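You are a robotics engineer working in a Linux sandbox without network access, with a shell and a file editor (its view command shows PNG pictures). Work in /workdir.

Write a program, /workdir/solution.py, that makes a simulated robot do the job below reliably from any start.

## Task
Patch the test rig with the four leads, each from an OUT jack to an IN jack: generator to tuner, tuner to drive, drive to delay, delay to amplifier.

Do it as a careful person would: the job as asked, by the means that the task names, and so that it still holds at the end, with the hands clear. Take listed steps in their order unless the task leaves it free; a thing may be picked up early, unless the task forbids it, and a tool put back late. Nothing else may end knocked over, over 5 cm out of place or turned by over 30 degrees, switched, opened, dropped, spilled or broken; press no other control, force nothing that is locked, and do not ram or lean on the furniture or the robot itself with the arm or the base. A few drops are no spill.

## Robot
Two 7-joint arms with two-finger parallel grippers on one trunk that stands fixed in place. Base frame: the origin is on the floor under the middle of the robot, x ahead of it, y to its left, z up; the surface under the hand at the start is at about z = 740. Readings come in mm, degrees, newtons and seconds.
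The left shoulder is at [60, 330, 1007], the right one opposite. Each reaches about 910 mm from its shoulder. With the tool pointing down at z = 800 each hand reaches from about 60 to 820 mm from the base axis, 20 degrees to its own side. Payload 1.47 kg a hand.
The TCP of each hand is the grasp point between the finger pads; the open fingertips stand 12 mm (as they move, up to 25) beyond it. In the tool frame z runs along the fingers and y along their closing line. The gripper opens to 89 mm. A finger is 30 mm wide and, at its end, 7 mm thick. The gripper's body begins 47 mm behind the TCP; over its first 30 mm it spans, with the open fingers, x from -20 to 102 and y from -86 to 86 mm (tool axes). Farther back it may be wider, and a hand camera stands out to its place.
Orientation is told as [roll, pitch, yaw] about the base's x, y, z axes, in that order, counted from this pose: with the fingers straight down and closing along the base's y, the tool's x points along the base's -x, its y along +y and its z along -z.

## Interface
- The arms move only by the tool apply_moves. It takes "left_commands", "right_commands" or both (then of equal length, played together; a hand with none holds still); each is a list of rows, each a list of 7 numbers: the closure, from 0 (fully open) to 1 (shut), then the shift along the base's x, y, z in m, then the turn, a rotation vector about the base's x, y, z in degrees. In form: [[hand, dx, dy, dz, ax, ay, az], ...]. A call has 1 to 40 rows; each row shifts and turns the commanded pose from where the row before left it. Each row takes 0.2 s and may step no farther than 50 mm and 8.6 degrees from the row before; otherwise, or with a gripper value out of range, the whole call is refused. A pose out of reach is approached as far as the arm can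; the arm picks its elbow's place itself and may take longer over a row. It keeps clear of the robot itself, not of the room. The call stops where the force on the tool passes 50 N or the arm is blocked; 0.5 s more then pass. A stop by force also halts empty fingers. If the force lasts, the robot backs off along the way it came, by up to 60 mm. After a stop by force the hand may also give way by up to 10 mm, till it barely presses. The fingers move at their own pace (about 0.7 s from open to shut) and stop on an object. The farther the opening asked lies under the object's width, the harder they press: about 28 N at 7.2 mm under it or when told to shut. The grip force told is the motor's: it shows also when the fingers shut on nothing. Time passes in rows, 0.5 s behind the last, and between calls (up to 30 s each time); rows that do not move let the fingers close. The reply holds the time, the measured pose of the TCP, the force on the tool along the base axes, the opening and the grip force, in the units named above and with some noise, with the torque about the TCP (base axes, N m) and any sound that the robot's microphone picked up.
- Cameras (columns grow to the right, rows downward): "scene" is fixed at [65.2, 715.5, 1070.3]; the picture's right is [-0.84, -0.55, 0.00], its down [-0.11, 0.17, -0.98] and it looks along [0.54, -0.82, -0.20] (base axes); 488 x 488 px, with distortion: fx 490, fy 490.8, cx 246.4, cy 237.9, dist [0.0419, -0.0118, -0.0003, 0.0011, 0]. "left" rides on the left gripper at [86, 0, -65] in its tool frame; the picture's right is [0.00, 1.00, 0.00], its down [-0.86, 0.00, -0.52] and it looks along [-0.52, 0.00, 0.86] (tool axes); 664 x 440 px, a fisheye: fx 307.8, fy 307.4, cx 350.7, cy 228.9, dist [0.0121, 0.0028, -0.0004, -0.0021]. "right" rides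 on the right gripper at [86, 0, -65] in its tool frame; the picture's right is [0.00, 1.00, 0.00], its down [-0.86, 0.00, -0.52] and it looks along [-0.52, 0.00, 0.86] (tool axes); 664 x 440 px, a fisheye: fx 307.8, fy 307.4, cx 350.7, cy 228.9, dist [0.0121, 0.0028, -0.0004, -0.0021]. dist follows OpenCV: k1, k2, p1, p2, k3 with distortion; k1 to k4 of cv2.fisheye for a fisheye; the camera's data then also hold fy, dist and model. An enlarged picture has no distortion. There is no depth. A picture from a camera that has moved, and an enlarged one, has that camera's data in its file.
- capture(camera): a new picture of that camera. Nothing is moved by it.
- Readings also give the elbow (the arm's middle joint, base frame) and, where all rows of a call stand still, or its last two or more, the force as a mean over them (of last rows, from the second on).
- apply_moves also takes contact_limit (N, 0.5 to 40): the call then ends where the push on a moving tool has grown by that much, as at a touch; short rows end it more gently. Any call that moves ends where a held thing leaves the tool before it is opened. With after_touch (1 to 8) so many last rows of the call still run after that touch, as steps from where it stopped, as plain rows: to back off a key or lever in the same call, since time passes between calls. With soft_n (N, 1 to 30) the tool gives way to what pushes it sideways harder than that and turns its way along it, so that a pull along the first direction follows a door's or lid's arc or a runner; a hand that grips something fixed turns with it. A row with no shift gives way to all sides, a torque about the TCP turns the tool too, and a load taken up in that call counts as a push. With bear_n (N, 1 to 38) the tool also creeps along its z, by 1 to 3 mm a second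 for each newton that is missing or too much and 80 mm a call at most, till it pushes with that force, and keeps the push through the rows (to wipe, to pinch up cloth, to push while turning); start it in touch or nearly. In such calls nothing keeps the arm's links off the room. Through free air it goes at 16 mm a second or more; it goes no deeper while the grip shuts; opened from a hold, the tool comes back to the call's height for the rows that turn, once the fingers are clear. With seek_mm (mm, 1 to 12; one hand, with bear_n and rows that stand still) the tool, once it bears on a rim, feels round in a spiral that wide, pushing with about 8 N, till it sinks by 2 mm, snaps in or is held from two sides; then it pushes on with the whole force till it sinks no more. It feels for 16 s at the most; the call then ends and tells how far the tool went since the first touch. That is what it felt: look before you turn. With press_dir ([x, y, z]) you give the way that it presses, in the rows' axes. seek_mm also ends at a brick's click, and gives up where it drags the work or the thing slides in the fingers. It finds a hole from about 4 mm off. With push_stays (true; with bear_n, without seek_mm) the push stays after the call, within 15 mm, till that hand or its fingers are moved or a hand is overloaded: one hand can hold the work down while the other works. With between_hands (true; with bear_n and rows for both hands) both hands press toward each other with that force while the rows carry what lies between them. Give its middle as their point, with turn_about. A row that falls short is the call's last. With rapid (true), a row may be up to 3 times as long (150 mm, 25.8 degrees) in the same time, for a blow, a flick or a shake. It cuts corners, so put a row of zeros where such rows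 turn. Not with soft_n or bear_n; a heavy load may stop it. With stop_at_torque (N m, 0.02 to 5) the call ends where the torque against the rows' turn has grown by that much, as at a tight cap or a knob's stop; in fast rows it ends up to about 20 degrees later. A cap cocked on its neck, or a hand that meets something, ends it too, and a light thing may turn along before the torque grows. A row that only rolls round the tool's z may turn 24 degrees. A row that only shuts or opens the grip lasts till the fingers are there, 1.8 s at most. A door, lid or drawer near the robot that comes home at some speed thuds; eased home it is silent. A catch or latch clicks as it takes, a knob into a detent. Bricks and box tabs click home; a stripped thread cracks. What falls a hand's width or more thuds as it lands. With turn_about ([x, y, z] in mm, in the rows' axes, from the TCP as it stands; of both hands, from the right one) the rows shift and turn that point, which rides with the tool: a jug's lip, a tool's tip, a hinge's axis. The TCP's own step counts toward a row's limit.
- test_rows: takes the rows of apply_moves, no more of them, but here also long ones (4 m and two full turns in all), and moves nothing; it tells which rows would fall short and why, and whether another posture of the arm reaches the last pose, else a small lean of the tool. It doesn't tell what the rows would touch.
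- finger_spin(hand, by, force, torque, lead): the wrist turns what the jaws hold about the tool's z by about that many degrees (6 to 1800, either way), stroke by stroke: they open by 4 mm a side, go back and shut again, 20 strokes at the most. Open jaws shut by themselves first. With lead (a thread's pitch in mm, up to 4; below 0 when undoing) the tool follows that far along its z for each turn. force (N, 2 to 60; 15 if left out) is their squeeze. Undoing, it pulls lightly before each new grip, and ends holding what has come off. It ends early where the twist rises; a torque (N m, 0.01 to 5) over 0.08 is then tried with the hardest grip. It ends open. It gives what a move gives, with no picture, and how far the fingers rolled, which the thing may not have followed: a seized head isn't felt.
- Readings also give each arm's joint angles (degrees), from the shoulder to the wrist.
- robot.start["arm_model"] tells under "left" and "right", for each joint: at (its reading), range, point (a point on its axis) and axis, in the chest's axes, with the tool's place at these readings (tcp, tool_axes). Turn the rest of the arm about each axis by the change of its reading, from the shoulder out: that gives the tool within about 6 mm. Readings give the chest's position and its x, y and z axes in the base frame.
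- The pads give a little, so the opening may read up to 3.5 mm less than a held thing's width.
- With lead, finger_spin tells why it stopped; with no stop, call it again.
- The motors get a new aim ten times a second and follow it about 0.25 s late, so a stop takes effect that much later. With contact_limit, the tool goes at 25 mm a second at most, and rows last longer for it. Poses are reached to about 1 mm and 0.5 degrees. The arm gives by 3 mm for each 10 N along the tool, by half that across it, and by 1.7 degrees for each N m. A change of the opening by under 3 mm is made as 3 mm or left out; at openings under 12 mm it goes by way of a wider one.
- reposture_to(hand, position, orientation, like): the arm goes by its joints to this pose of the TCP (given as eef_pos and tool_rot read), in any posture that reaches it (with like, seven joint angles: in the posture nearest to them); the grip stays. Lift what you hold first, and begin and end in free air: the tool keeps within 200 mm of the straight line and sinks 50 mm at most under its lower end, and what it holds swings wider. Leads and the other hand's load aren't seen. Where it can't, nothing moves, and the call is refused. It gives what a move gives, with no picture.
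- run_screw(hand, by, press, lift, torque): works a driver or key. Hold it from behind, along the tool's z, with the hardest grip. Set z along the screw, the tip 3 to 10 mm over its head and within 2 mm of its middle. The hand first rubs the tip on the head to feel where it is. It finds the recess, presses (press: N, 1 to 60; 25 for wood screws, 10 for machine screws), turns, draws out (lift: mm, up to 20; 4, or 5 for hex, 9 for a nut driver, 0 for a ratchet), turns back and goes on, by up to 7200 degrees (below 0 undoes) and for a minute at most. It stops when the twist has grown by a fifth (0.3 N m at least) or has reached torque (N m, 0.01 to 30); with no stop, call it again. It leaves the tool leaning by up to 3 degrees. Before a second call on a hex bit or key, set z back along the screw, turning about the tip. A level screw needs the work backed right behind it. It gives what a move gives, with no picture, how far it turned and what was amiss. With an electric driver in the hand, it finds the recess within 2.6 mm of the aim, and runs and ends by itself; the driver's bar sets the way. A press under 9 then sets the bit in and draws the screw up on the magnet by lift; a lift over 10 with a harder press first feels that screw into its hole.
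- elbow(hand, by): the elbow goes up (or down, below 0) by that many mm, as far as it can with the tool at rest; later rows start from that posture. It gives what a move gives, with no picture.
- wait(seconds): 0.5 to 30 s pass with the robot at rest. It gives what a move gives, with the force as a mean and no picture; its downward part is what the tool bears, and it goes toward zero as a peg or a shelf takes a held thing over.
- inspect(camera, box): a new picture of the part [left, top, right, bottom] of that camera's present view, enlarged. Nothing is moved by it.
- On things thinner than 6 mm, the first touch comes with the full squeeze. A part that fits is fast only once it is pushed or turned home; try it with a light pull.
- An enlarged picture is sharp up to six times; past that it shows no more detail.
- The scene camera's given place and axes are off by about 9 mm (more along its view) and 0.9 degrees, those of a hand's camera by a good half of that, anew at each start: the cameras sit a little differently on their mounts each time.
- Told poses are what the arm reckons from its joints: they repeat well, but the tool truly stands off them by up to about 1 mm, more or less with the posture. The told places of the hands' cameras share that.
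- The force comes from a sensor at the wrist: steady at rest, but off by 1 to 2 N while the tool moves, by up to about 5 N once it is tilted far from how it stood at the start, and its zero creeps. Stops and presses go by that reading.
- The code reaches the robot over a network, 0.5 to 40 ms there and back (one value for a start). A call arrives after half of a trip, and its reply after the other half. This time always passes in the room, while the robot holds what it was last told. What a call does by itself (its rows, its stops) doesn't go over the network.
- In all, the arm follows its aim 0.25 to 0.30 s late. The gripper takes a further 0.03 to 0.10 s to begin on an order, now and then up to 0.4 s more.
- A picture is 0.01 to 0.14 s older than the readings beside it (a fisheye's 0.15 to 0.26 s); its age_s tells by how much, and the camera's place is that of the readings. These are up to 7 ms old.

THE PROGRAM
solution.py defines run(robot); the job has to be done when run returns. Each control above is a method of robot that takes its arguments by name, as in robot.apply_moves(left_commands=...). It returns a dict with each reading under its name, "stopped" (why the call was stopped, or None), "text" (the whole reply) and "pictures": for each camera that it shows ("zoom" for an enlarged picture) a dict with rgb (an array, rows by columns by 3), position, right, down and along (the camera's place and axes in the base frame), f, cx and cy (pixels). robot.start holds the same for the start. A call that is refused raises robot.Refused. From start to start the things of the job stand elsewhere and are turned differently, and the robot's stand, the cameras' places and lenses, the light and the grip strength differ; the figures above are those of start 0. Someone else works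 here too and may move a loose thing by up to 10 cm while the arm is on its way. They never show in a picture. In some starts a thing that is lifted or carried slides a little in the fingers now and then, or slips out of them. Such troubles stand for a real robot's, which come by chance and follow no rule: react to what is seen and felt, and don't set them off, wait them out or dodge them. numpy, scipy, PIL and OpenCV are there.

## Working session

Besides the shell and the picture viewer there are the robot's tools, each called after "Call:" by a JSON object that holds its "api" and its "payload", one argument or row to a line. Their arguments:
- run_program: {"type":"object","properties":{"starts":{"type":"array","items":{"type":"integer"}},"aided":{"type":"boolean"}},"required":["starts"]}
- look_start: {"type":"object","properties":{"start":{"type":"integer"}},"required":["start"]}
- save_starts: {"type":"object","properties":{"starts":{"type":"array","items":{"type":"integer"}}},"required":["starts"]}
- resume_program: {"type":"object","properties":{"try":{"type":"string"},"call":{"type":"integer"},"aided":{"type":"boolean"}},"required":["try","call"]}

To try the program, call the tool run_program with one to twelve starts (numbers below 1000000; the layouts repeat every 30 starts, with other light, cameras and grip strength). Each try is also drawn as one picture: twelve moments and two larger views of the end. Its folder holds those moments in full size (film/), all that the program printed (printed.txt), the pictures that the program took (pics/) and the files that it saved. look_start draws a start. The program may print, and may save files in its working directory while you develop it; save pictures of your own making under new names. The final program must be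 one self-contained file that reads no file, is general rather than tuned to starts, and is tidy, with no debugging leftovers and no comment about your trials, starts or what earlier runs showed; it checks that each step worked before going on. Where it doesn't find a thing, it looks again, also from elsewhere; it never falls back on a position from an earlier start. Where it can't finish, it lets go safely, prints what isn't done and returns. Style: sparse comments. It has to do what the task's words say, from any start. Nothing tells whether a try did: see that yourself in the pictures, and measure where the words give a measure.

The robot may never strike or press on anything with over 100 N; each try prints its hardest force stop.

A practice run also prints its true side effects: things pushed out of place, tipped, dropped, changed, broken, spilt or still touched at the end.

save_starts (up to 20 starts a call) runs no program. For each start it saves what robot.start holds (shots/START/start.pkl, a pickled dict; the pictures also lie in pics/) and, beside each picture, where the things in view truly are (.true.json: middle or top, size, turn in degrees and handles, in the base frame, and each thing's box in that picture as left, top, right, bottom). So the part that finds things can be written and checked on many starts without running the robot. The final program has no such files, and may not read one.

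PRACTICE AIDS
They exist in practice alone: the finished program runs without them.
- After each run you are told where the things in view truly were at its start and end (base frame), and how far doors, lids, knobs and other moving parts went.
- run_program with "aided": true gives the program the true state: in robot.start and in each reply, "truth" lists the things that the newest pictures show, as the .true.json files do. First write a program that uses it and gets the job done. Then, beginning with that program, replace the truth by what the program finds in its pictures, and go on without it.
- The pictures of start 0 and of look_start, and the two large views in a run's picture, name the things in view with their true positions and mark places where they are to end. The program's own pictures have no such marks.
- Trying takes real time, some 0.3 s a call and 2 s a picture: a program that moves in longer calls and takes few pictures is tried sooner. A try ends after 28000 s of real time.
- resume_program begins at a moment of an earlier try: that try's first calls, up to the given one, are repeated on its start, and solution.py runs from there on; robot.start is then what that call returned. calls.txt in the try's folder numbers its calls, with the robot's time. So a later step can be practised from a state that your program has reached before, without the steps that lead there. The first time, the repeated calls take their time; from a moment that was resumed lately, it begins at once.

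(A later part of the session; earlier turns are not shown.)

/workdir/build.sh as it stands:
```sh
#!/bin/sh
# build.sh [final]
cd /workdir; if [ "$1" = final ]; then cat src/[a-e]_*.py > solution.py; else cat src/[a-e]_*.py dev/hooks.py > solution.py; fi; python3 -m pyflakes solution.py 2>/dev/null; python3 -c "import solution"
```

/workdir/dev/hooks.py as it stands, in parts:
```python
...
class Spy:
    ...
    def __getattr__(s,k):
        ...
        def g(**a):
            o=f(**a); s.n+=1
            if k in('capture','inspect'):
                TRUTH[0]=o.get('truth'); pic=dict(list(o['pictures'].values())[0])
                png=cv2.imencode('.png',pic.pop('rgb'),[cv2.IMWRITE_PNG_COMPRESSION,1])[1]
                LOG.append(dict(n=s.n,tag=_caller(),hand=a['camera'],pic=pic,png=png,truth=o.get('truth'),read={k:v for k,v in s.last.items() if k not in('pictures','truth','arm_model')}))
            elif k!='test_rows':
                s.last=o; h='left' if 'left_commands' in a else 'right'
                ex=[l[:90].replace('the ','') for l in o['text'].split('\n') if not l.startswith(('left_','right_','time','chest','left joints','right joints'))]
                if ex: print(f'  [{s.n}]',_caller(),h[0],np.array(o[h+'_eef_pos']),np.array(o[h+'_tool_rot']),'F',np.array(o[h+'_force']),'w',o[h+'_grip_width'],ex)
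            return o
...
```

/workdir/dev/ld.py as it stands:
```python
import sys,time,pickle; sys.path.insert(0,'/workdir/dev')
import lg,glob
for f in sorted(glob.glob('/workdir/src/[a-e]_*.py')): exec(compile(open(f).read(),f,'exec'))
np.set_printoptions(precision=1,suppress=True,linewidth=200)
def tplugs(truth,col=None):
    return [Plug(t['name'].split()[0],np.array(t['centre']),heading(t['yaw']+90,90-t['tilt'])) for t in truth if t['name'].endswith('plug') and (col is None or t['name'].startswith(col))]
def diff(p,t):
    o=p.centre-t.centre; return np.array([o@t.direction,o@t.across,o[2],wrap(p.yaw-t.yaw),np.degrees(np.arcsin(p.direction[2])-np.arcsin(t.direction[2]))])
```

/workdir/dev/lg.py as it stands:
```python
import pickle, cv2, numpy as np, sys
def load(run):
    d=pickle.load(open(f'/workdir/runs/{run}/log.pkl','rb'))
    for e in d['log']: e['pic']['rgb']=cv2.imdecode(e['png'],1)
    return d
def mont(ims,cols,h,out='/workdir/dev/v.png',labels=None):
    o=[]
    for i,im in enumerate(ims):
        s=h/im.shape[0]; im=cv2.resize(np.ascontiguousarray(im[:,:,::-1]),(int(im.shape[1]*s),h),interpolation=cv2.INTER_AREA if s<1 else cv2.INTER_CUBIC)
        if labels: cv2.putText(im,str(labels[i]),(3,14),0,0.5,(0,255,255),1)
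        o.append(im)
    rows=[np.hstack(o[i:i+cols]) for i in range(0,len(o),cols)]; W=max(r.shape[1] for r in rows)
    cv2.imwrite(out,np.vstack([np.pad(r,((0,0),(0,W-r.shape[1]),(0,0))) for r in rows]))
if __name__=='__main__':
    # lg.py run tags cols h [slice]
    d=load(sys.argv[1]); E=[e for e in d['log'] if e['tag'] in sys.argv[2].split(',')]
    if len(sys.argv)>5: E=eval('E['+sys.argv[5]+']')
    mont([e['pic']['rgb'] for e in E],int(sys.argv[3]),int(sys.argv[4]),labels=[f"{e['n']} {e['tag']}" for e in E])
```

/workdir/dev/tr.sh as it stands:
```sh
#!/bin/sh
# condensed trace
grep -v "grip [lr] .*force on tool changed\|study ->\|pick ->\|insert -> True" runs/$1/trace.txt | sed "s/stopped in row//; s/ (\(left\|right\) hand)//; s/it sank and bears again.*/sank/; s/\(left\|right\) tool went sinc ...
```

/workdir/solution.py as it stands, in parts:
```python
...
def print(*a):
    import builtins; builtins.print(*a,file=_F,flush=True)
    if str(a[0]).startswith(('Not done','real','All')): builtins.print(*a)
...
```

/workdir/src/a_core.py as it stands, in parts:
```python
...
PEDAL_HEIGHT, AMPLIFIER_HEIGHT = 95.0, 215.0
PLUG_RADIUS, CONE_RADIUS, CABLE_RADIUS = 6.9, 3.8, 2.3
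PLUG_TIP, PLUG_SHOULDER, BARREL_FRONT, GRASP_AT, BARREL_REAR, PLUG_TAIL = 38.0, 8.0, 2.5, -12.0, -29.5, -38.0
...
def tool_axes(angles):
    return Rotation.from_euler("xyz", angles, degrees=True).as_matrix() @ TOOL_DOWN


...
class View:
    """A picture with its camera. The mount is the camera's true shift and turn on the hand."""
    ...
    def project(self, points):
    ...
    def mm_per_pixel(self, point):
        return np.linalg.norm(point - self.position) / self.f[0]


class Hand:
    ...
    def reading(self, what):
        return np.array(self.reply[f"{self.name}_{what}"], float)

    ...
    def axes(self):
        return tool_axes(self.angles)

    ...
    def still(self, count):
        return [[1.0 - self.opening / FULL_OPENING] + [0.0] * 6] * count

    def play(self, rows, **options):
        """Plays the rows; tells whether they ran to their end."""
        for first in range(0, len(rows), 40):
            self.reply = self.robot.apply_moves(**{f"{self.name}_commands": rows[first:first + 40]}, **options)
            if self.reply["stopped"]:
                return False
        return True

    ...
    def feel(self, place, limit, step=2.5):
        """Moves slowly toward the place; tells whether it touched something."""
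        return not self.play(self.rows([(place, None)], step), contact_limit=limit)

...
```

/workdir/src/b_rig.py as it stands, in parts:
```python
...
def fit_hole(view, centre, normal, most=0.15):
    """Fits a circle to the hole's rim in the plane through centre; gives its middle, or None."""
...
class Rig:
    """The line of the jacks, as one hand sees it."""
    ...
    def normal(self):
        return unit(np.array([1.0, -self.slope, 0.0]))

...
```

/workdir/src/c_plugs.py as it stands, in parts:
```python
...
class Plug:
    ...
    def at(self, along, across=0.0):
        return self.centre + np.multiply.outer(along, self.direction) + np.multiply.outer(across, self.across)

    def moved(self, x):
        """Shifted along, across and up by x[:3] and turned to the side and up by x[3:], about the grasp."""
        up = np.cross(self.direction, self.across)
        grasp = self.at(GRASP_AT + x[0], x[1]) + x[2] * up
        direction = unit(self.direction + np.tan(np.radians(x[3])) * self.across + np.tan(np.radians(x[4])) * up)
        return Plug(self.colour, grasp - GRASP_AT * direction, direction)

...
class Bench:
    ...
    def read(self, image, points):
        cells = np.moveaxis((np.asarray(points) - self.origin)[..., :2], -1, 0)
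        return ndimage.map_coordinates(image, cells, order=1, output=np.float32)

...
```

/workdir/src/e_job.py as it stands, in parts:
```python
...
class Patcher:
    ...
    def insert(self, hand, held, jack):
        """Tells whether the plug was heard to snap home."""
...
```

View /workdir/runs/014_start3/film.png

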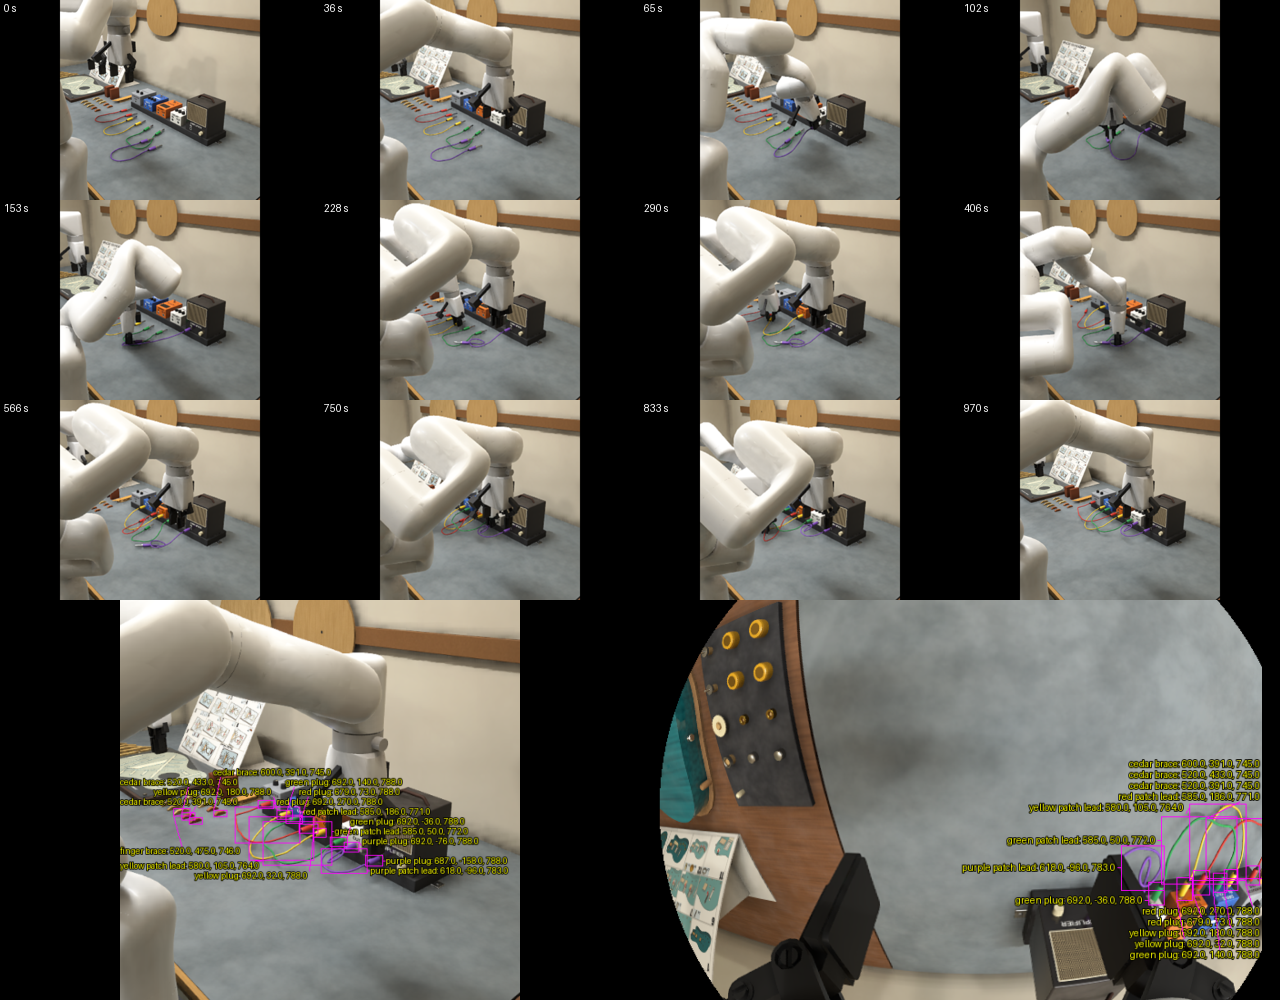

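```bash
cd /workdir && python3 - <<'E'
import sys; sys.path.insert(0,'dev')
import lg
d=lg.load('014_start3'); E=[e for e in d['log'] if e['tag'] in('study','draw_clear','insert','pick')]
sel=[e for e in E if 57<e['n']<112 or 171<e['n']<190 or 390<e['n']<402 or 421<e['n']<430]
lg.mont([e['pic']['rgb'] for e in sel],5,380,labels=[f"{e['n']} {e['tag']}" for e in sel])
E
ls runs/014_start3/film
```

```text
00_0s.png
01_36s.png
02_65s.png
03_102s.png
04_153s.png
05_228s.png
06_290s.png
07_406s.png
08_566s.png
09_750s.png
10_833s.png
11_970s.png
```

View /workdir/dev/v.png

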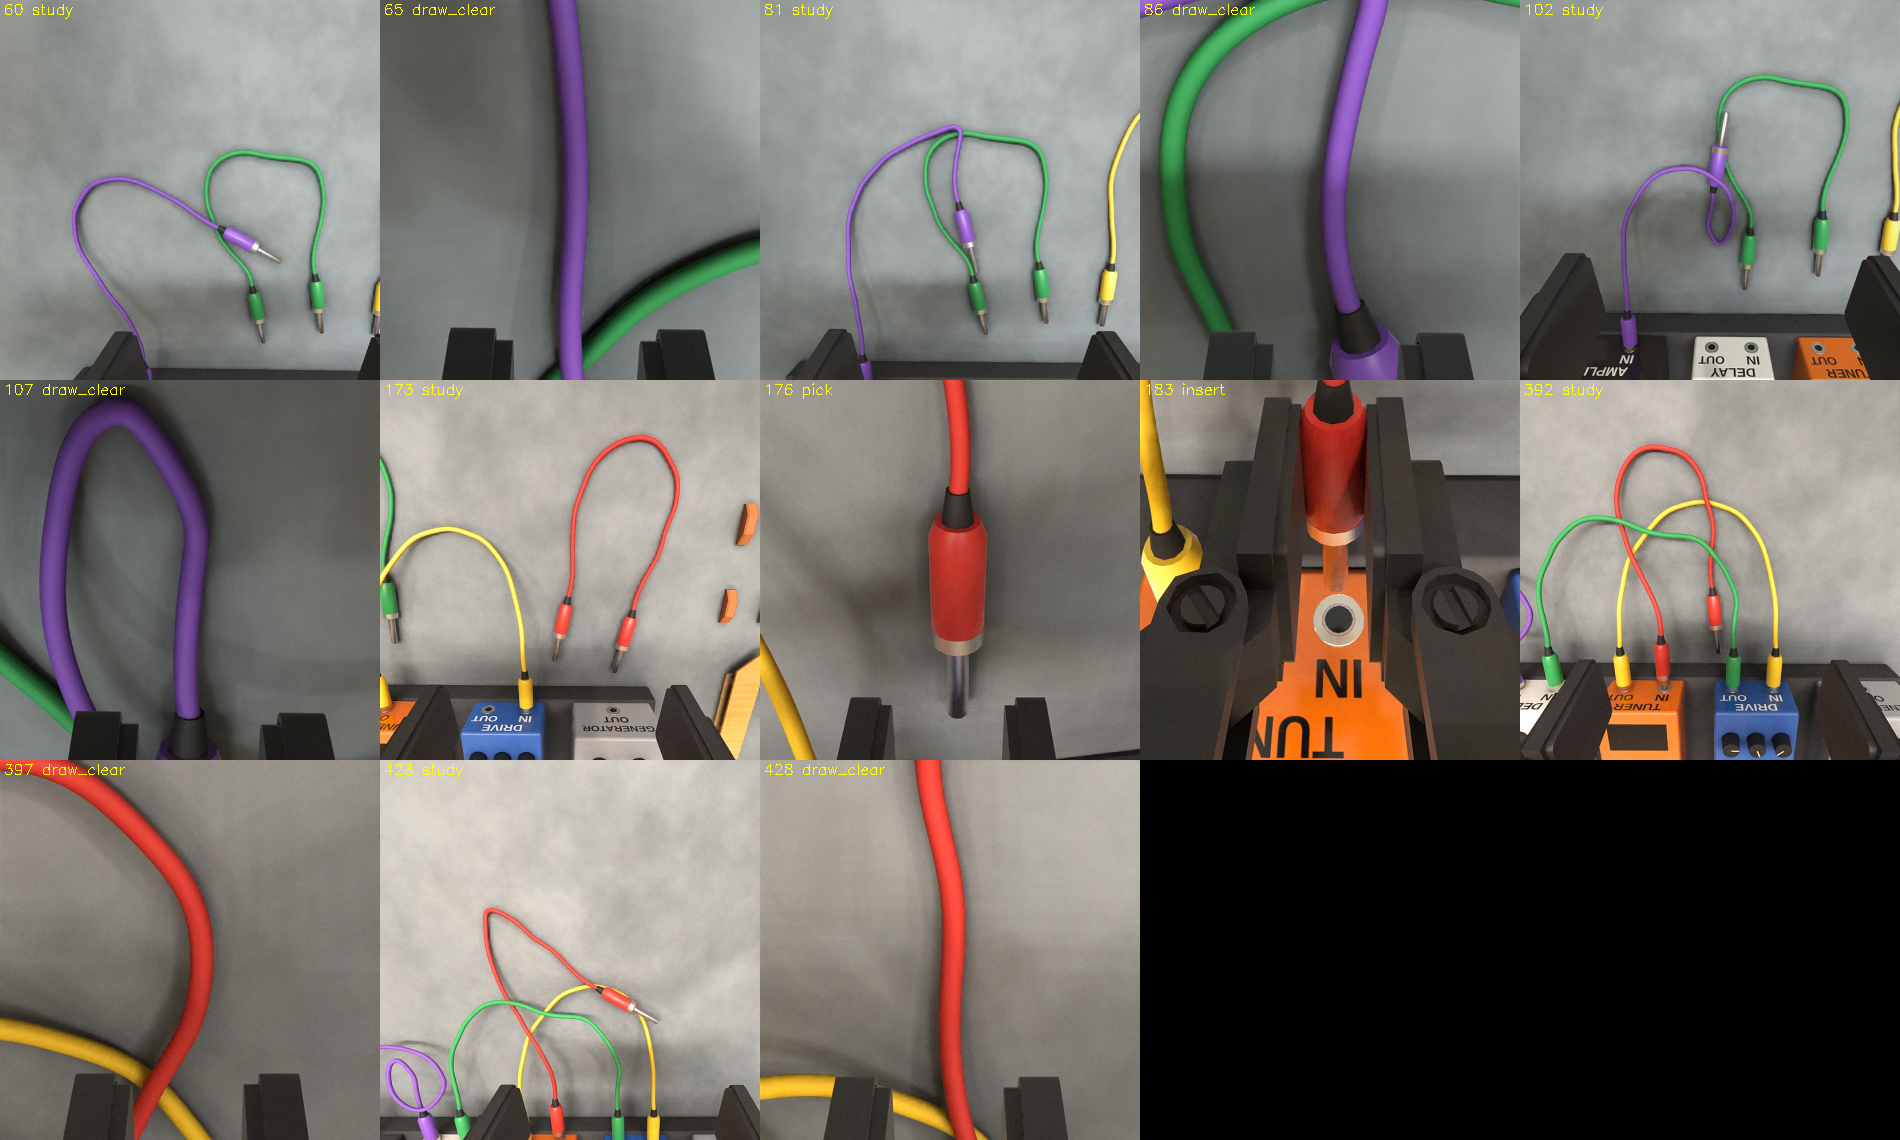

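```bash
cd /workdir && sed -i "s/if not l.startswith(('left_','right_','time','chest','left joints','right joints'))\]/if not l.startswith(('left_','right_','time','chest','left joints','right joints','stops so far'))]/" dev/hooks.py; for s in 5 12 15; do echo == $s; dev/tr.sh 014_start$s 150 | grep -v "gap \|true-nom\|snap" ; done; grep -h "push" runs/014*/trace.txt | sed 's/.*push //; s/F \[[^]]*\]//; s/.\(left\|right\) tool went since first touch//; s/, .stopped.*//' | cut -c1-110
```

```text
== 5
[31] overview -> p[ 624 -304]y-5r40 p[ 628 -233]y0r40 g[ 572 -130]y-15r40 g[ 625 -101]y-20r39 y[602 5]y30r40 y[538 58]y35r40 r[593 177]y-20r40 r[616 2
[31] choose -> (yellow[602.4 5.3]y30 tuner OUT@-16)
[56] overview -> p[ 624 -302]y-5r40 p[ 626 -231]y0r40 g[ 569 -131]y-20r40 g[ 619 -104]y-25r35 y[566 112]y50r40 r[596 180]y-15r39 r[616 246]y-15r40
[56] choose -> (yellow[565.7 112.]y50 drive IN@131)
[82] overview -> p[ 624 -303]y-5r40 p[ 626 -233]y-5r40 g[ 571 -132]y-20r39 g[ 614 -100]y-30r39 r[593 177]y-20r40 r[614 246]y-15r40
[82] choose -> (red[593.3 177.2]y-20 tuner IN@24)
[108] overview -> p[ 624 -302]y-5r40 p[ 626 -234]y-5r40 g[ 571 -131]y-20r38 g[612 -99]y-30r38 r[615 238]y55r40
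[108] choose -> (red[614.9 238.3]y55 generator OUT@221)
[133] overview -> p[ 624 -302]y-5r40 p[ 626 -231]y0r40 g[ 571 -131]y-20r38 g[612 -99]y-30r38
[133] choose -> (green[612.4 -99.]y-30 drive OUT@91)
[163] overview -> p[ 624 -301]y-5r40 p[ 626 -230]y0r40 g[ 573 -127]y-65r40
[163] choose -> (green[ 573.1 -127.1]y-65 delay IN@-83)
[189] overview -> p[ 624 -302]y-5r40 p[ 626 -231]y0r40
[189] choose -> (purple[ 626. -231.2]y0 delay OUT@-122)
[215] overview -> p[ 625 -301]y-40r40
[215] choose -> (purple[ 625.2 -300.6]y-40 amplifier IN@-204)
Not done: []
real 572 calls 254
== 12
[31] overview -> p[ 530 -271]y-35r40 p[ 568 -213]y-35r40 g[ 638 -115]y-5r40 g[642 -44]y0r40 y[632 56]y-10r40 r[508 59]y-5r7 y[640 129]y-5r40 r[512 130
[31] choose -> (purple[ 567.8 -212.8]y-35 delay OUT@-127)
[57] overview -> p[ 533 -277]y-65r40 g[ 640 -115]y-5r23 g[642 -44]y0r40 y[632 56]y-10r40 r[508 59]y-5r7 y[640 127]y-5r40 r[512 130]y0r24
[57] choose -> (purple[ 533.1 -277.1]y-65 amplifier IN@-209)
[83] overview -> g[ 638 -113]y0r8 g[642 -45]y0r40 r[508 59]y-5r7 y[632 59]y-5r40 y[640 129]y-5r40 r[512 130]y0r24
[83] choose -> (yellow[632. 59.4]y-5 tuner OUT@-18)
[109] overview -> g[ 638 -112]y0r8 g[642 -42]y0r32 r[508 59]y-5r1 r[512 121]y-5r40 y[638 126]y30r40
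[109] choose -> (yellow[638.4 126.1]y30 drive IN@130)
[134] overview -> g[ 638 -113]y0r8 g[642 -43]y0r40 r[508 59]y-5r40 r[512 121]y-5r40
[134] choose -> (red[508. 59.3]y-5 tuner IN@22)
[160] overview -> g[ 640 -115]y-5r9 g[642 -44]y0r40 r[529 145]y65r29
[160] choose -> (red[529.1 145.1]y65 generator OUT@220)
[186] overview -> g[ 638 -115]y-5r9 g[640 -44]y0r40
[186] choose -> (green[640. -44.1]y0 drive OUT@90)
[214] overview -> g[ 636 -109]y-45r14
[214] choose -> (green[ 636.5 -109.1]y-45 delay IN@-87)
 [230] insert r [649. -86.9 808. ] [-0.1 -9. 0.2] F [-1. 1.2 -1.5] w 13.4 [' 10: TOUCH; the']
Not done: []
real 617 calls 253
== 15
[31] overview -> p[ 572 -374]y30r40 p[ 536 -316]y30r40 g[ 578 -239]y-15r40 g[ 596 -173]y-15r40 y[624 -81]y-5r40 y[626 -13]y-10r40 r[594 49]y10r40 r[58
[31] choose -> (yellow[624. -81.]y-5 tuner OUT@-117)
 [47] push r [ 665.2 -120.3 809.4] [ 2.4 -10.2 0.8] F [-10.3 7.5 7.4] w 14.1 ['went: [7.8, -2.0, -0.5]']
[48] insert -> False
[60] press_home r tuner OUT@-117 10.9 -> False
[69] press_home r tuner OUT@-117 10.6 -> False
[78] press_home r tuner OUT@-117 10.3 -> False
Trying again: the plug does not go home in the tuner OUT jack
[87] press_home r tuner OUT@-117 10.1 -> False
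[96] press_home r tuner OUT@-117 9.6 -> False
[105] press_home r tuner OUT@-117 9.8 -> False
Trying again: the plug does not go home in the tuner OUT jack
[114] press_home r tuner OUT@-117 8.8 -> False
[123] press_home r tuner OUT@-117 8.6 -> False
[132] press_home r tuner OUT@-117 7.4 -> False
Trying again: the plug does not go home in the tuner OUT jack
[141] press_home r tuner OUT@-117 5.6 -> False
[150] press_home r tuner OUT@-117 5.5 -> False
[159] press_home r tuner OUT@-117 3.9 -> False
Trying again: the plug does not go home in the tuner OUT jack
[168] press_home r tuner OUT@-117 2.6 -> True
[175] overview -> p[ 572 -374]y30r40 p[ 536 -316]y30r40 g[ 578 -240]y-15r40 g[ 596 -174]y-15r40 y[658 -11]y5r40 r[597 53]y40r40 r[586 119]y30r40
[175] choose -> (yellow[658. -11.4]y5 drive IN@31)
 [191] insert l [646.2 30.2 806.6] [ 0. -10. 0.2] F [-1. 0.1 -0.4] w 14.1 [' 8: TOUCH; c']
[202] overview -> p[ 572 -375]y30r40 p[ 536 -317]y30r40 g[ 578 -240]y-15r40 g[ 598 -174]y-15r40 r[607 61]y40r31 r[586 120]y35r40
[202] choose -> (red[607.2 60.8]y40 tuner IN@-77)
[228] overview -> p[ 572 -374]y30r40 p[ 534 -314]y35r40 g[ 578 -240]y-15r40 g[ 596 -174]y-15r33 r[585 118]y55r40
[228] choose -> (red[584.9 117.6]y55 generator OUT@121)
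[253] overview -> p[ 572 -373]y30r40 p[ 536 -315]y30r40 g[ 578 -238]y-15r40 g[ 596 -172]y-15r40
[253] choose -> (green[ 595.6 -172.2]y-15 drive OUT@-9)
[279] overview -> p[ 572 -373]y30r40 p[ 536 -315]y30r40 g[ 575 -234]y-65r40
[279] choose -> (green[ 575.1 -233.9]y-65 delay IN@-185)
[305] overview -> p[ 572 -373]y30r40 p[ 534 -315]y30r40
[305] choose -> (purple[ 534.4 -314.8]y30 delay OUT@-225)
[331] overview -> p[ 580 -376]y-50r40
[331] choose -> (purple[ 579.7 -376.1]y-50 amplifier IN@-307)
Not done: []
real 848 calls 370
r [ 680.7 -124.4  812.8] [-3.5 -6.2  0.7]  w 13.4 [: [16.3, 1.6, 4.6]', 'heard: snap'
r [ 673.3 -206.5  811.1] [ -2.4 -20.3  -0.1]  w 13.4 [: [18.3, 1.5, 0.0]', 'heard: snap'
l [676.8 -17.  809.1] [-0.1 -9.7 -0.3]  w 14.1 [: [19.1, 0.9, -0.3]', 'heard: snap'
l [677.  131.2 809. ] [-0.1 -9.5 -0.5]  w 14.1 [: [12.2, 0.6, -0.2]', 'heard: snap'
l [680.3  23.  810.7] [ 0.  -6.3 -0.4]  w 14.1 [: [15.2, 0.3, 1.2]', 'heard: snap'
l [676.9 220.8 809.9] [ 0.2 -8.2 -0.1]  w 13.4 [: [18.0, 0.1, 0.2]', 'heard: snap'
l [678.5  91.6 810.6] [-0.6 -7.6 -0.5]  w 14.1 [: [19.3, 1.4, 0.3]', 'heard: snap'
r [679.1 -85.4 810.3] [-1.  -6.2  0.2]  w 13.4 [: [29.1, 0.8, 3.1]', 'heard: snap'
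r [ 665.2 -120.3  809.4] [  2.4 -10.2   0.8]  w 14.1 [: [7.8, -2.0, -0.5]']
r [ 673.1 -117.8  805.6] [-0.6 -8.1  0.1]  w 13.7 ['heard: snap']
l [679.   30.  811.5] [ 0.6 -4.6 -0.4]  w 13.7 [: [32.4, 0.1, 5.5]', 'heard: snap'
r [676.7 -78.7 808. ] [ 0.4 -8.3  1.2]  w 13.7 [: [19.2, -1.1, 0.4]', 'heard: snap'
l [677.2 121.1 809. ] [-0.9 -7.2 -0.3]  w 13.7 [: [19.2, 1.0, 0.7]', 'heard: snap'
r [677.2 -11.3 809.1] [ 2.  -7.1  0.9]  w 14.1 [: [20.2, -2.0, 1.9]', 'heard: snap'
r [ 676.1 -187.1  809.5] [ 2.2 -7.3  1. ]  w 13.7 [: [20.4, -1.7, 2.0]', 'heard: snap'
r [ 676.3 -226.9  807.9] [ 2.  -9.3  0.6]  w 14.1 [: [19.1, -2.0, 0.2]', 'heard: snap'
r [ 671.4 -308.6  809.7] [  1.7 -17.9   1.1]  w 13.7 [: [18.7, -1.9, 0.5]', 'heard: snap'
r [ 677.1 -156.4  810.9] [ -0.8 -20.9   0.5]  w 14.0 [: [20.1, 0.5, -1.6]', 'heard: snap'
l [678.   30.7 810.3] [ 0.9 -4.9 -0.3]  w 14.0 [: [22.9, 0.1, 3.5]', 'heard: snap'
l [674.6 179.  808.7] [ 0.1 -8.5 -0.2]  w 13.7 [: [18.3, -0.1, 0.2]', 'heard: snap'
l [672.9  74.7 819.8] [-1.1 -8.3  0. ]  w 0.0 [: [19.7, 4.4, 12.7]'
r [677.2 -34.7 808.6] [-1.6 -7.2  0. ]  w 14.0 [: [18.3, 0.8, 0.8]', 'heard: snap'
l [675.1 139.2 809.2] [ 0.1 -8.2 -0.7]  w 14.0 [: [17.6, 0.4, 0.4]', 'heard: snap'
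l [674.9 -77.9 808.2] [ 1.9 -7.6  0.3]  w 14.0 [: [19.8, -1.7, 0.0]', 'heard: snap'
l [678.3 269.5 809.9] [-0.7 -7.2 -0.4]  w 14.0 [: [20.1, 0.6, 1.1]', 'heard: snap', 'stops so far: 1, hardest 
r [677.8 -17.5 808.6] [ 1.4 -8.7  0.5]  w 13.9 [: [19.4, -1.3, 0.1]', 'heard: snap'
l [677.4 130.9 809.2] [ 0.1 -8.  -0.4]  w 13.9 [: [13.2, 0.6, 0.1]', 'heard: snap'
l [677.1  22.5 809.4] [ 0.6 -8.2 -0.2]  w 13.9 [: [18.3, 0.5, 0.3]', 'heard: snap'
l [676.7 221.  809.1] [ 0.  -8.5 -0.4]  w 13.7 [: [17.3, 0.4, 0.6]', 'heard: snap'
l [678.4  91.2 810.3] [ 0.3 -6.9 -0.5]  w 13.9 [: [20.8, 0.8, 1.2]', 'heard: snap'
r [676.3 -85.1 809.1] [ 0.7 -8.7  1.2]  w 13.9 [: [18.0, -1.5, -0.4]', 'heard: snap'
r [ 677.8 -125.4  808.5] [ 1.3 -9.2  0.8]  w 13.9 [: [18.7, -1.5, 0.2]', 'heard: snap'
r [ 673.9 -206.3  811.3] [ -0.3 -19.1   1. ]  w 13.7 [: [18.7, -1.0, -0.2]', 'heard: snap'
```

```bash
cd /workdir && sed -n 38,50p runs/014_start15/calls.txt | cut -c1-200; grep -n "true-nom\|pick" runs/014_start15/trace.txt | head -3; cat > dev/exp3.py <<'E'
np.set_printoptions(precision=2,suppress=True,linewidth=200)
class R:
    def __init__(s,r): s.r=r; s.start=dict(r.start,pictures={'left':None,'right':None})
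    def __getattr__(s,k): return getattr(s.r,k)
def run(robot):
    h=Hand(R(robot),'right'); h.opening=0; n=np.array([1.,0,0])
    h.play(h.still(3)); print(h.reply['text'])
    tip=np.array([-11.5,0,24])+38*np.array([-.985,0,.174])
    F0,T0=h.reading('force'),h.reading('wrist_torque')
    h.feel(h.position+11*n,5,step=1)
    for i in range(40):
        F,T=h.reading('force')-F0,h.reading('wrist_torque')-T0
        r=h.axes@tip; Fa=(F@n)*n; Fu=F-Fa; Tu=T-np.cross(r/1000,Fa)
        print(i,'tip',h.position+r,'ang',h.angles,'F',F,'Tu',Tu,[l for l in h.reply['text'].split('\n') if l.startswith('heard')])
        if 'snap' in h.reply['text'] or F@n<-38: break
        adv=2.0 if np.linalg.norm(Fu)<3 else 0.5
        d=adv*n+Fu*[0,.15,.3]; th=1.7*Tu
        h.play([[1.0,*(d/1000).tolist(),*th.tolist()]]+h.still(3))
    for i in range(4):
        h.play([[1.0,.001,0,0,0,0,0]]+h.still(3)); print(h.position+h.axes@tip,h.reading('force')-F0)
E
cat src/a_core.py dev/exp3.py > solution.py
```

```text
38 48.2 s apply_moves
39 54.1 s apply_moves
40 55.3 s apply_moves
41 56.9 s apply_moves
42 64.6 s apply_moves
43 64.7 s inspect
44 66.1 s apply_moves
45 67.3 s apply_moves
46 70.1 s apply_moves
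47 87.5 s apply_moves
48 89.0 s apply_moves
49 91.4 s apply_moves
50 93.6 s apply_moves
5:[41] pick -> held[-11.5   0.   23.4][-56.4   0.   10.1]
6:   true-nominal tip [ 0.   0.5 -0.1] yaw 0.0 tilt 90 w 14.1
45:[186] pick -> held[-11.8  -0.   22.9][-56.4   0.   10. ]
```

Call:
{"api": "resume_program", "payload": {
  "try": "014_start15",
  "call": 45
}}

```text
start 15: the program ran to its end; ended at 103 s after 25 calls; force stops 0; side effects: yellow patch b is still touched; picture: runs/015_start15/film.png
truly, at the start (base frame, mm): red patch lead middle [476.0, 64.0, 746.0]; red plug middle [588.0, 119.0, 747.0], turned -84.0 degrees; red plug middle [594.0, 49.0, 747.0], turned -77.0 degrees; yellow patch lead middle [507.0, -32.0, 744.0]; yellow plug middle [626.0, -15.0, 747.0], turned -98.0 degrees; yellow plug middle [623.0, -82.0, 747.0], turned -96.0 degrees; green patch lead middle [473.0, -176.0, 743.0]; green plug middle [596.0, -173.0, 747.0], turned -105.0 degrees; green plug middle [578.0, -241.0, 747.0], turned -105.0 degrees; purple patch lead middle [455.0, -408.0, 743.0]; purple plug middle [537.0, -315.0, 747.0], turned -58.0 degrees; purple plug middle [574.0, -374.0, 747.0], turned -58.0 degrees; cedar brace middle [520.0, 241.0, 745.0], turned 0.0 degrees; cedar brace middle [520.0, 283.0, 745.0], turned 0.0 degrees; finger brace middle [520.0, 325.0, 746.0], turned 0.0 degrees; cedar brace middle [600.0, 241.0, 745.0], turned 0.0 degrees
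truly, at the end (base frame, mm): red patch lead middle [496.0, 19.0, 745.0]; red plug middle [586.0, 119.0, 747.0], turned -61.0 degrees; red plug middle [597.0, 52.0, 747.0], turned -48.0 degrees; yellow patch lead middle [559.0, -70.0, 756.0]; yellow plug middle [658.0, -10.0, 747.0], turned -85.0 degrees; yellow plug middle [692.0, -118.0, 788.0], turned -90.0 degrees; green patch lead middle [473.0, -176.0, 743.0]; green plug middle [596.0, -173.0, 747.0], turned -105.0 degrees; green plug middle [578.0, -241.0, 747.0], turned -105.0 degrees; purple patch lead middle [455.0, -408.0, 743.0]; purple plug middle [537.0, -315.0, 747.0], turned -58.0 degrees; purple plug middle [574.0, -374.0, 747.0], turned -58.0 degrees; finger brace middle [520.0, 365.0, 746.0], turned 0.0 degrees; finger brace middle [520.0, 325.0, 746.0], turned 0.0 degrees; finger brace middle [520.0, 405.0, 746.0], turned 0.0 degrees; cedar brace middle [520.0, 283.0, 745.0], turned 0.0 degrees
per_force: 27.7
right_joint angles: [40.5, 35.5, -22.4, 100.6, 14.9, 37.5, -168.6]
right_elbow: [231.9, -208.9, 1217.1]
right joints allow a turn about the tool's z of: [360.0, -50.0]
chest position: [-0.1, -0.1, 1007.3]
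chest axes: [[1.0, 0.0, 0.0], [0.0, 1.0, 0.0], [0.0, 0.0, 1.0]]
0 tip [ 706.6  -118.21  787.55] ang [  0.  -10.    0.2] F [-0.4 -1.   0.1] Tu [-0.03  0.01 -0.05] []
1 tip [ 708.2  -118.07  787.55] ang [  0.1 -10.    0.4] F [0.  0.1 0.1] Tu [-0.02  0.01  0.  ] []
2 tip [ 710.   -118.42  787.45] ang [  0.  -10.    0.3] F [-1.9 -1.   0.3] Tu [-0.03 -0.03 -0.04] []
3 tip [ 710.69 -118.12  787.47] ang [ 0.  -9.7  0.3] F [-3.8 -1.3 -0.2] Tu [-0.05 -0.01 -0.07] []
4 tip [ 711.74 -118.32  787.34] ang [ -0.2 -10.1   0.2] F [-6.9 -1.6  1.4] Tu [-0.06 -0.09 -0.08] []
5 tip [ 713.6  -118.47  787.35] ang [ -0.3 -10.    0.2] F [-6.2 -1.6  0.3] Tu [-0.05 -0.02 -0.08] []
6 tip [ 715.31 -118.11  787.33] ang [ -0.4 -10.3  -0.1] F [-5.6 -0.5  0. ] Tu [-0.02  0.03 -0.02] []
7 tip [ 717.36 -118.37  787.16] ang [-0.5 -9.9  0. ] F [-6.6 -0.5  1.1] Tu [-0.04 -0.04 -0.03] []
8 tip [ 717.79 -118.31  786.87] ang [-0.6 -9.7 -0.1] F [-9.7 -1.4  1.9] Tu [-0.07 -0.08 -0.08] []
9 tip [ 718.53 -118.32  786.96] ang [-0.6 -9.8  0. ] F [-11.3  -1.5   1.2] Tu [-0.05 -0.03 -0.07] []
10 tip [ 718.55 -118.46  786.88] ang [-0.7 -9.6 -0.2] F [-15.2  -1.    1.9] Tu [-0.05 -0.06  0.01] []
11 tip [ 719.03 -118.45  786.7 ] ang [-0.7 -9.3 -0.3] F [-19.5  -2.1   3.5] Tu [-0.08 -0.09 -0.03] []
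12 tip [ 719.25 -118.27  786.98] ang [-0.9 -9.6 -0.1] F [-19.   -2.1   2.4] Tu [-0.05 -0.02 -0.04] []
13 tip [ 719.51 -118.28  786.99] ang [-0.9 -9.5  0. ] F [-18.9  -1.1   1.2] Tu [-0.05 -0.03 -0.03] []
14 tip [ 720.15 -118.38  787.02] ang [-1.3 -9.1 -0.2] F [-21.4  -1.4   2.2] Tu [-0.07 -0.04 -0.  ] []
15 tip [ 721.31 -118.59  787.33] ang [-1.3 -9.  -0.1] F [-22.7  -1.7   2.5] Tu [-0.07 -0.01  0.02] []
16 tip [ 721.37 -118.69  787.23] ang [-1.3 -8.9 -0.1] F [-22.7  -0.7   1.2] Tu [-0.05 -0.02  0.01] []
17 tip [ 726.01 -118.27  788.1 ] ang [-1.6 -9.5  0.2] F [-16.7  -0.2  -0.7] Tu [-0.02  0.07  0.  ] []
18 tip [ 728.31 -118.36  788.5 ] ang [-1.6 -9.5  0.1] F [-17.   -0.4  -0.6] Tu [-0.03  0.07 -0.01] []
19 tip [ 730.75 -118.34  788.42] ang [-1.4 -9.1 -0.1] F [-17.    0.3   0.3] Tu [-0.02  0.03  0.03] ['heard: snap']
[ 730.75 -118.39  788.42] [-17.8   0.    0.4]
[ 732.45 -118.6   788.52] [-17.6   0.    0.2]
[ 732.48 -118.6   788.44] [-21.1  -0.7   1.7]
[ 732.48 -118.7   788.44] [-21.1  -0.6   1.5]
```

```bash
cd /workdir
cat > src/d_held.py <<'E'
def held_outline():
    """Strokes of a plug's edges as seen from behind and above: along, across and up in mm."""
    def arc(along, radius, span=60):
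        angles = np.radians(np.linspace(-span, span, 10))
        return np.c_[np.full(10, along), radius * np.sin(angles), radius * np.cos(angles)]

    def sides(first, last):
        return [np.linspace([first[0], side * first[1], 0], [last[0], side * last[1], 0], 10) for side in (-1, 1)]

    return np.array([arc(PLUG_TAIL, CABLE_RADIUS), arc(BARREL_REAR, CONE_RADIUS), arc(BARREL_FRONT, PLUG_RADIUS),
                     arc(PLUG_SHOULDER, PLUG_RADIUS), arc(PLUG_TIP - 1, 2.6, 50),
                     *sides((-37, 3.0), (-31, 3.7)), *sides((-25, PLUG_RADIUS), (-15, PLUG_RADIUS)),
                     *sides((22, PIN_RADIUS), (35, PIN_RADIUS))])


def match_outline(view, guess, spread):
    """Searches for the pose near the guess whose outline lies best on edges; gives it with its score."""
    mm = view.mm_per_pixel(guess.centre)
    frame = np.array([guess.direction, guess.across, np.cross(guess.direction, guess.across)])
    model, pivot = held_outline() - [GRASP_AT, 0, 0], guess.at(GRASP_AT)
    tangents = np.gradient(view.project(pivot + model @ frame), axis=1).reshape(-1, 2)
    bins = np.round(np.arctan2(tangents[:, 0], -tangents[:, 1]) * 8 / np.pi).astype(int) % 8
    image = cv2.GaussianBlur(np.log(view.rgb.astype(np.float32) + 20), (0, 0), 0.15 / mm)
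    dv, du = np.gradient(image, mm, axis=(0, 1))
    slopes = [np.linalg.norm(du * np.cos(a) + dv * np.sin(a), axis=2) for a in np.arange(8) * np.pi / 8]
    edges = [(slope / (slope + 0.6)).astype(np.float32) for slope in slopes]
    random, tried = np.random.default_rng(0), np.zeros((1, 5))
    poses = random.normal(size=(8000, 5)) * spread
    for blur in (0.8, 0.6, 0.45, 0.3, 0.2, 0.12, 0.08):
        maps = np.array([cv2.GaussianBlur(edge, (0, 0), blur / mm) for edge in edges])
        turns = Rotation.from_euler("zy", poses[:, 3:] * [1, -1], degrees=True).as_matrix()
        points = pivot + (model.reshape(-1, 3) @ turns.transpose(0, 2, 1) + poses[:, None, :3]) @ frame
        u, v = np.moveaxis(np.clip(view.project(points).round().astype(int), 0, np.array(image.shape[1::-1]) - 1), -1, 0)
        scores = maps[bins, v, u].mean(1) - 0.004 * ((poses / spread) ** 2).sum(1)
        tried = poses[np.argsort(-scores)[:60]]
        poses = np.r_[tried, np.repeat(tried, 50, 0) + random.multivariate_normal(np.zeros(5), np.cov(tried.T) / 3, 3000)]
    return guess.moved(tried[:10].mean(0)), scores.max()


def see_held(hand, held, view):
    return held


E
sed -i 's/PLUG_RADIUS, CONE_RADIUS, CABLE_RADIUS = 6.9, 3.8, 2.3/PLUG_RADIUS, PIN_RADIUS, CONE_RADIUS, CABLE_RADIUS = 6.9, 3.15, 3.8, 2.3/' src/a_core.py
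cat > dev/t8.py <<'E'
exec(open('/workdir/dev/ld.py').read())
ims=[];R=[]
TIGHT=np.array([.8,.6,.4,1.5,.6]); WIDE=np.array([3,.7,2.5,2,5.])
for run in sys.argv[1].split(','):
    d=lg.load(run)
    for e in d['log']:
        if 'held' not in e: continue
        v=View(e['pic'],d['mount'][e['hand']]); h=e['hand']; P=np.array(e['read'][h+'_eef_pos']); A=tool_axes(e['read'][h+'_tool_rot'])
        g=Plug(e['held'][0],P+A@e['held'][1],A@e['held'][2]); t=min(tplugs(e['truth'],g.colour),key=lambda t:np.linalg.norm(t.centre-g.centre))
        t0=time.time(); p,s=match_outline(v,g,TIGHT); t1=time.time()-t0; p2,s2=match_outline(v,g,WIDE)
        g3=g.moved([2,0,3,0,6]); p3,s3=match_outline(v,g3,WIDE); _,s4=match_outline(v,g3,TIGHT)
        rig=Rig(*d['rig'][h]); J=rig.at(g.centre[1]); ho=fit_hole(v,J,rig.normal)
        print(run[4:],e['n'],h[0],g.colour[0],'true',t.at(38)-g.at(38),'T',p.at(38)-g.at(38),f'{s:.2f}','W',p2.at(38)-g.at(38),f'{s2:.2f}','off',p3.at(38)-g.at(38),f'{s3:.2f} {s4:.2f}','hole',None if ho is None else (ho-J)[1:])
        im=v.rgb.copy(); fr=np.array([p2.direction,p2.across,np.cross(p2.direction,p2.across)])
        for u in v.project(p2.centre+held_outline()@fr).reshape(-1,2): cv2.circle(im,tuple(u.astype(int)),2,(0,255,255),-1)
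        ims.append(im[:420,200:-200])
print(t1)
lg.mont(ims[::3][:14],7,420)
E
python3 dev/t8.py 014_start3,014_start5,014_start12,014_start15
```

```text
start3 44 r p true [-2.1 -1.2 -0.1] T [ 0.1 -0.5  0.3] 0.62 W [ 0.5 -0.5  0.3] 0.62 off [ 0.5 -0.6  0.3] 0.61 0.47 hole [-1.5  0.1]
start3 132 l y true [2.6 1.5 0.2] T [ 0.3 -0.2 -0.8] 0.68 W [ 2.7 -0.3 -1.6] 0.72 off [ 2.5 -0.3 -1.7] 0.71 0.50 hole [1.3 0. ]
start3 157 l y true [2.8 2.3 0.6] T [ 0.7 -0.1 -0.4] 0.65 W [ 3.5 -0.2 -1.6] 0.69 off [ 5.6 -0.1  6.7] 0.55 0.51 hole [-0.1  0.2]
start3 183 l r true [ 2.2  1.6 -0.1] T [ 0.2 -0.6 -0.8] 0.63 W [ 3.1 -0.7 -2. ] 0.69 off [ 2.3  0.5 12.7] 0.54 0.44 hole [-0.1  0.2]
start3 268 r g true [ 0.7 -0.2  0.5] T [ 0.9 -0.6  0.6] 0.56 W [ 2.4 -0.7 -0. ] 0.58 off [ 1.3 -0.5  5.8] 0.52 0.47 hole [-0.5 -1.5]
start3 348 l g true [2.4 1.9 0.4] T [ 0.4 -0.3 -0.5] 0.62 W [ 3.9 -0.3 -1.9] 0.70 off [ 2.  -0.2 -1.1] 0.64 0.42 hole [-0.2 -0.1]
start3 376 l p true [2.9 1.  0.4] T [ 0.8 -0.5 -0.3] 0.46 W [ 2.8 -0.7 -3.1] 0.44 off [ 4.  -2.   7.2] 0.45 0.40 hole None
start3 454 l r true [1.9 1.  1.2] T [ 1.1 -0.4 -0. ] 0.64 W [ 3.2 -0.4 -0.8] 0.68 off [ 3.2 -0.4 -0.8] 0.67 0.44 hole [-0.4  0.8]
start5 43 r y true [-1.3 -1.2  0.7] T [-0.3  1.2  0.2] 0.58 W [ 0.8  1.  -0.1] 0.60 off [-0.1  1.3  5.4] 0.53 0.40 hole [ 0.7 -1.8]
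start5 68 l y true [ 0.9 -0.2  0.9] T [1.  0.1 0.2] 0.61 W [ 2.5  0.1 -0.2] 0.64 off [ 2.7 -0.5  5.9] 0.58 0.52 hole [-0.4 -0.3]
start5 94 l r true [ 0.9 -0.5  0.7] T [ 0.9 -0.1  0.9] 0.62 W [ 1.5 -0.1  0.8] 0.63 off [ 2.4 -0.7  6.9] 0.56 0.53 hole [-0.9 -0.5]
start5 119 l r true [ 0.4  0.3 -0.4] T [ 0.1 -0.2  0.2] 0.55 W [ 1.6 -0.2 -0.2] 0.57 off [ 3.  -0.8  5.9] 0.51 0.44 hole [-0.5 -0.2]
start5 149 l g true [ 0.5 -0.4  0.6] T [0.7 0.  0.9] 0.60 W [1.5 0.1 0.7] 0.62 off [2.7 0.3 6.9] 0.55 0.50 hole [ 0.6 -0.1]
start5 176 r g true [ 1.3 -1.4  0.1] T [1.5 0.7 0.6] 0.51 W [1.9 0.7 0.4] 0.53 off [ 4.2 -0.1  5.1] 0.48 0.43 hole [-0.5 -1.3]
start5 202 r p true [-0.6 -1.1 -0.1] T [0.2 0.9 0.6] 0.54 W [1.1 1.  0.3] 0.55 off [0.9 1.  0.4] 0.54 0.39 hole [ 0.1 -1.1]
start5 228 r p true [ 0.3 -3.1 -0.6] T [ 0.4 -0.3  0.3] 0.61 W [ 1.8 -0.3  0.1] 0.62 off [ 1.6 -0.3  0.2] 0.60 0.45 hole [-0.8 -0.9]
start12 44 r p true [-0.3 -0.5  0.4] T [ 0.1 -1.1  0.4] 0.62 W [ 1.2 -1.1  0.2] 0.64 off [ 1.1 -1.1  0.2] 0.63 0.45 hole [-0.1 -0.5]
start12 70 r p true [-1.9 -0.9  0.2] T [ 0.1 -2.   0.2] 0.58 W [ 0.7 -2.   0.1] 0.60 off [1.1 0.7 5. ] 0.50 0.42 hole [ 0.5 -0.1]
start12 95 l y true [-0.2 -0.4 -0.2] T [ 0.3 -0.2  0.2] 0.69 W [ 1.6 -0.3 -0.2] 0.70 off [ 1.6 -0.3 -0.2] 0.69 0.52 hole [ 1.8 -0.1]
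start12 120 l y true [-0.2  0.   0.3] T [ 0.2 -0.3  0.3] 0.65 W [ 1.7 -0.2 -0.3] 0.67 off [3.1 0.5 6. ] 0.61 0.52 hole [ 0.5 -0.3]
start12 146 l r true [-0.3 -1.1  0.1] T [ 0.3 -0.2 -0. ] 0.68 W [ 2.  -0.2 -0.7] 0.70 off [ 2.1 -0.2 -0.7] 0.69 0.49 hole [ 0.3 -0.2]
start12 172 l r true [-0.8 -0.8  0.1] T [-0.2 -0.1 -0.1] 0.61 W [ 1.2 -0.1 -0.5] 0.63 off [2.2 1.1 6.8] 0.54 0.44 hole [ 1.6 -0.1]
start12 200 l g true [-0.1 -0.   0.7] T [ 0.6 -0.2  0.4] 0.63 W [ 1.5 -0.2  0.2] 0.64 off [ 3.1 -0.4  7.5] 0.54 0.48 hole [-0.4 -0.2]
start12 227 r g true [-1.1  1.  -4.2] T [-0.1 -0.9  0.1] 0.39 W [-0.2 -0.9  3.7] 0.54 off [-0.1 -0.9  3.7] 0.53 0.32 hole [-0.5 -0.6]
start15 43 r y true [ 0.   0.5 -0.1] T [0.3 0.8 0.2] 0.67 W [ 1.6  0.8 -0.2] 0.69 off [ 1.4  0.8 -0.1] 0.68 0.52 hole [-0.9  0.3]
start15 188 l y true [-0.1 -1.1 -0.7] T [-0.8 -0.1 -1.9] 0.56 W [ 2.7 -0.1 -3.7] 0.68 off [ 2.9 -0.8  6.3] 0.55 0.46 hole [ 0.  -0.9]
start15 215 r r true [ 0.1 -0.2  0.2] T [-0.5  0.9 -0.5] 0.63 W [ 1.4  0.9 -1.1] 0.67 off [ 1.4  0.9 -1.1] 0.65 0.43 hole [ 1.8 -0.9]
start15 239 l r true [ 1.  -0.1  0.6] T [ 0.4  0.1 -0.4] 0.61 W [ 3.   0.2 -1.5] 0.64 off [ 3.6 -0.2  6.9] 0.51 0.47 hole [ 0.3 -0.6]
start15 266 r g true [1.  0.4 0.7] T [-0.1  1.1 -0.1] 0.62 W [ 1.7  1.1 -0.8] 0.64 off [ 3.1 -0.5  6.2] 0.54 0.45 hole [-0.3 -1. ]
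start15 292 r g true [ 1.4  0.1 -1. ] T [-0.6  0.9  1.1] 0.49 W [2.7 0.9 1.3] 0.64 off [ 2.6 -0.1  7.2] 0.54 0.43 hole [-0.  -1.2]
start15 318 r p true [ 0.1 -0.3  0.3] T [-0.1  0.9  0.2] 0.62 W [ 1.5  1.  -0.2] 0.64 off [2.6 0.9 5.4] 0.58 0.38 hole [ 1.3 -0.8]
start15 344 r p true [ 2.2 -0.6 -1. ] T [0.2 0.7 0.5] 0.60 W [2.8 0.8 0. ] 0.64 off [ 3.   0.8 -0. ] 0.63 0.47 hole [-0.1 -1. ]
0.4771249294281006
```

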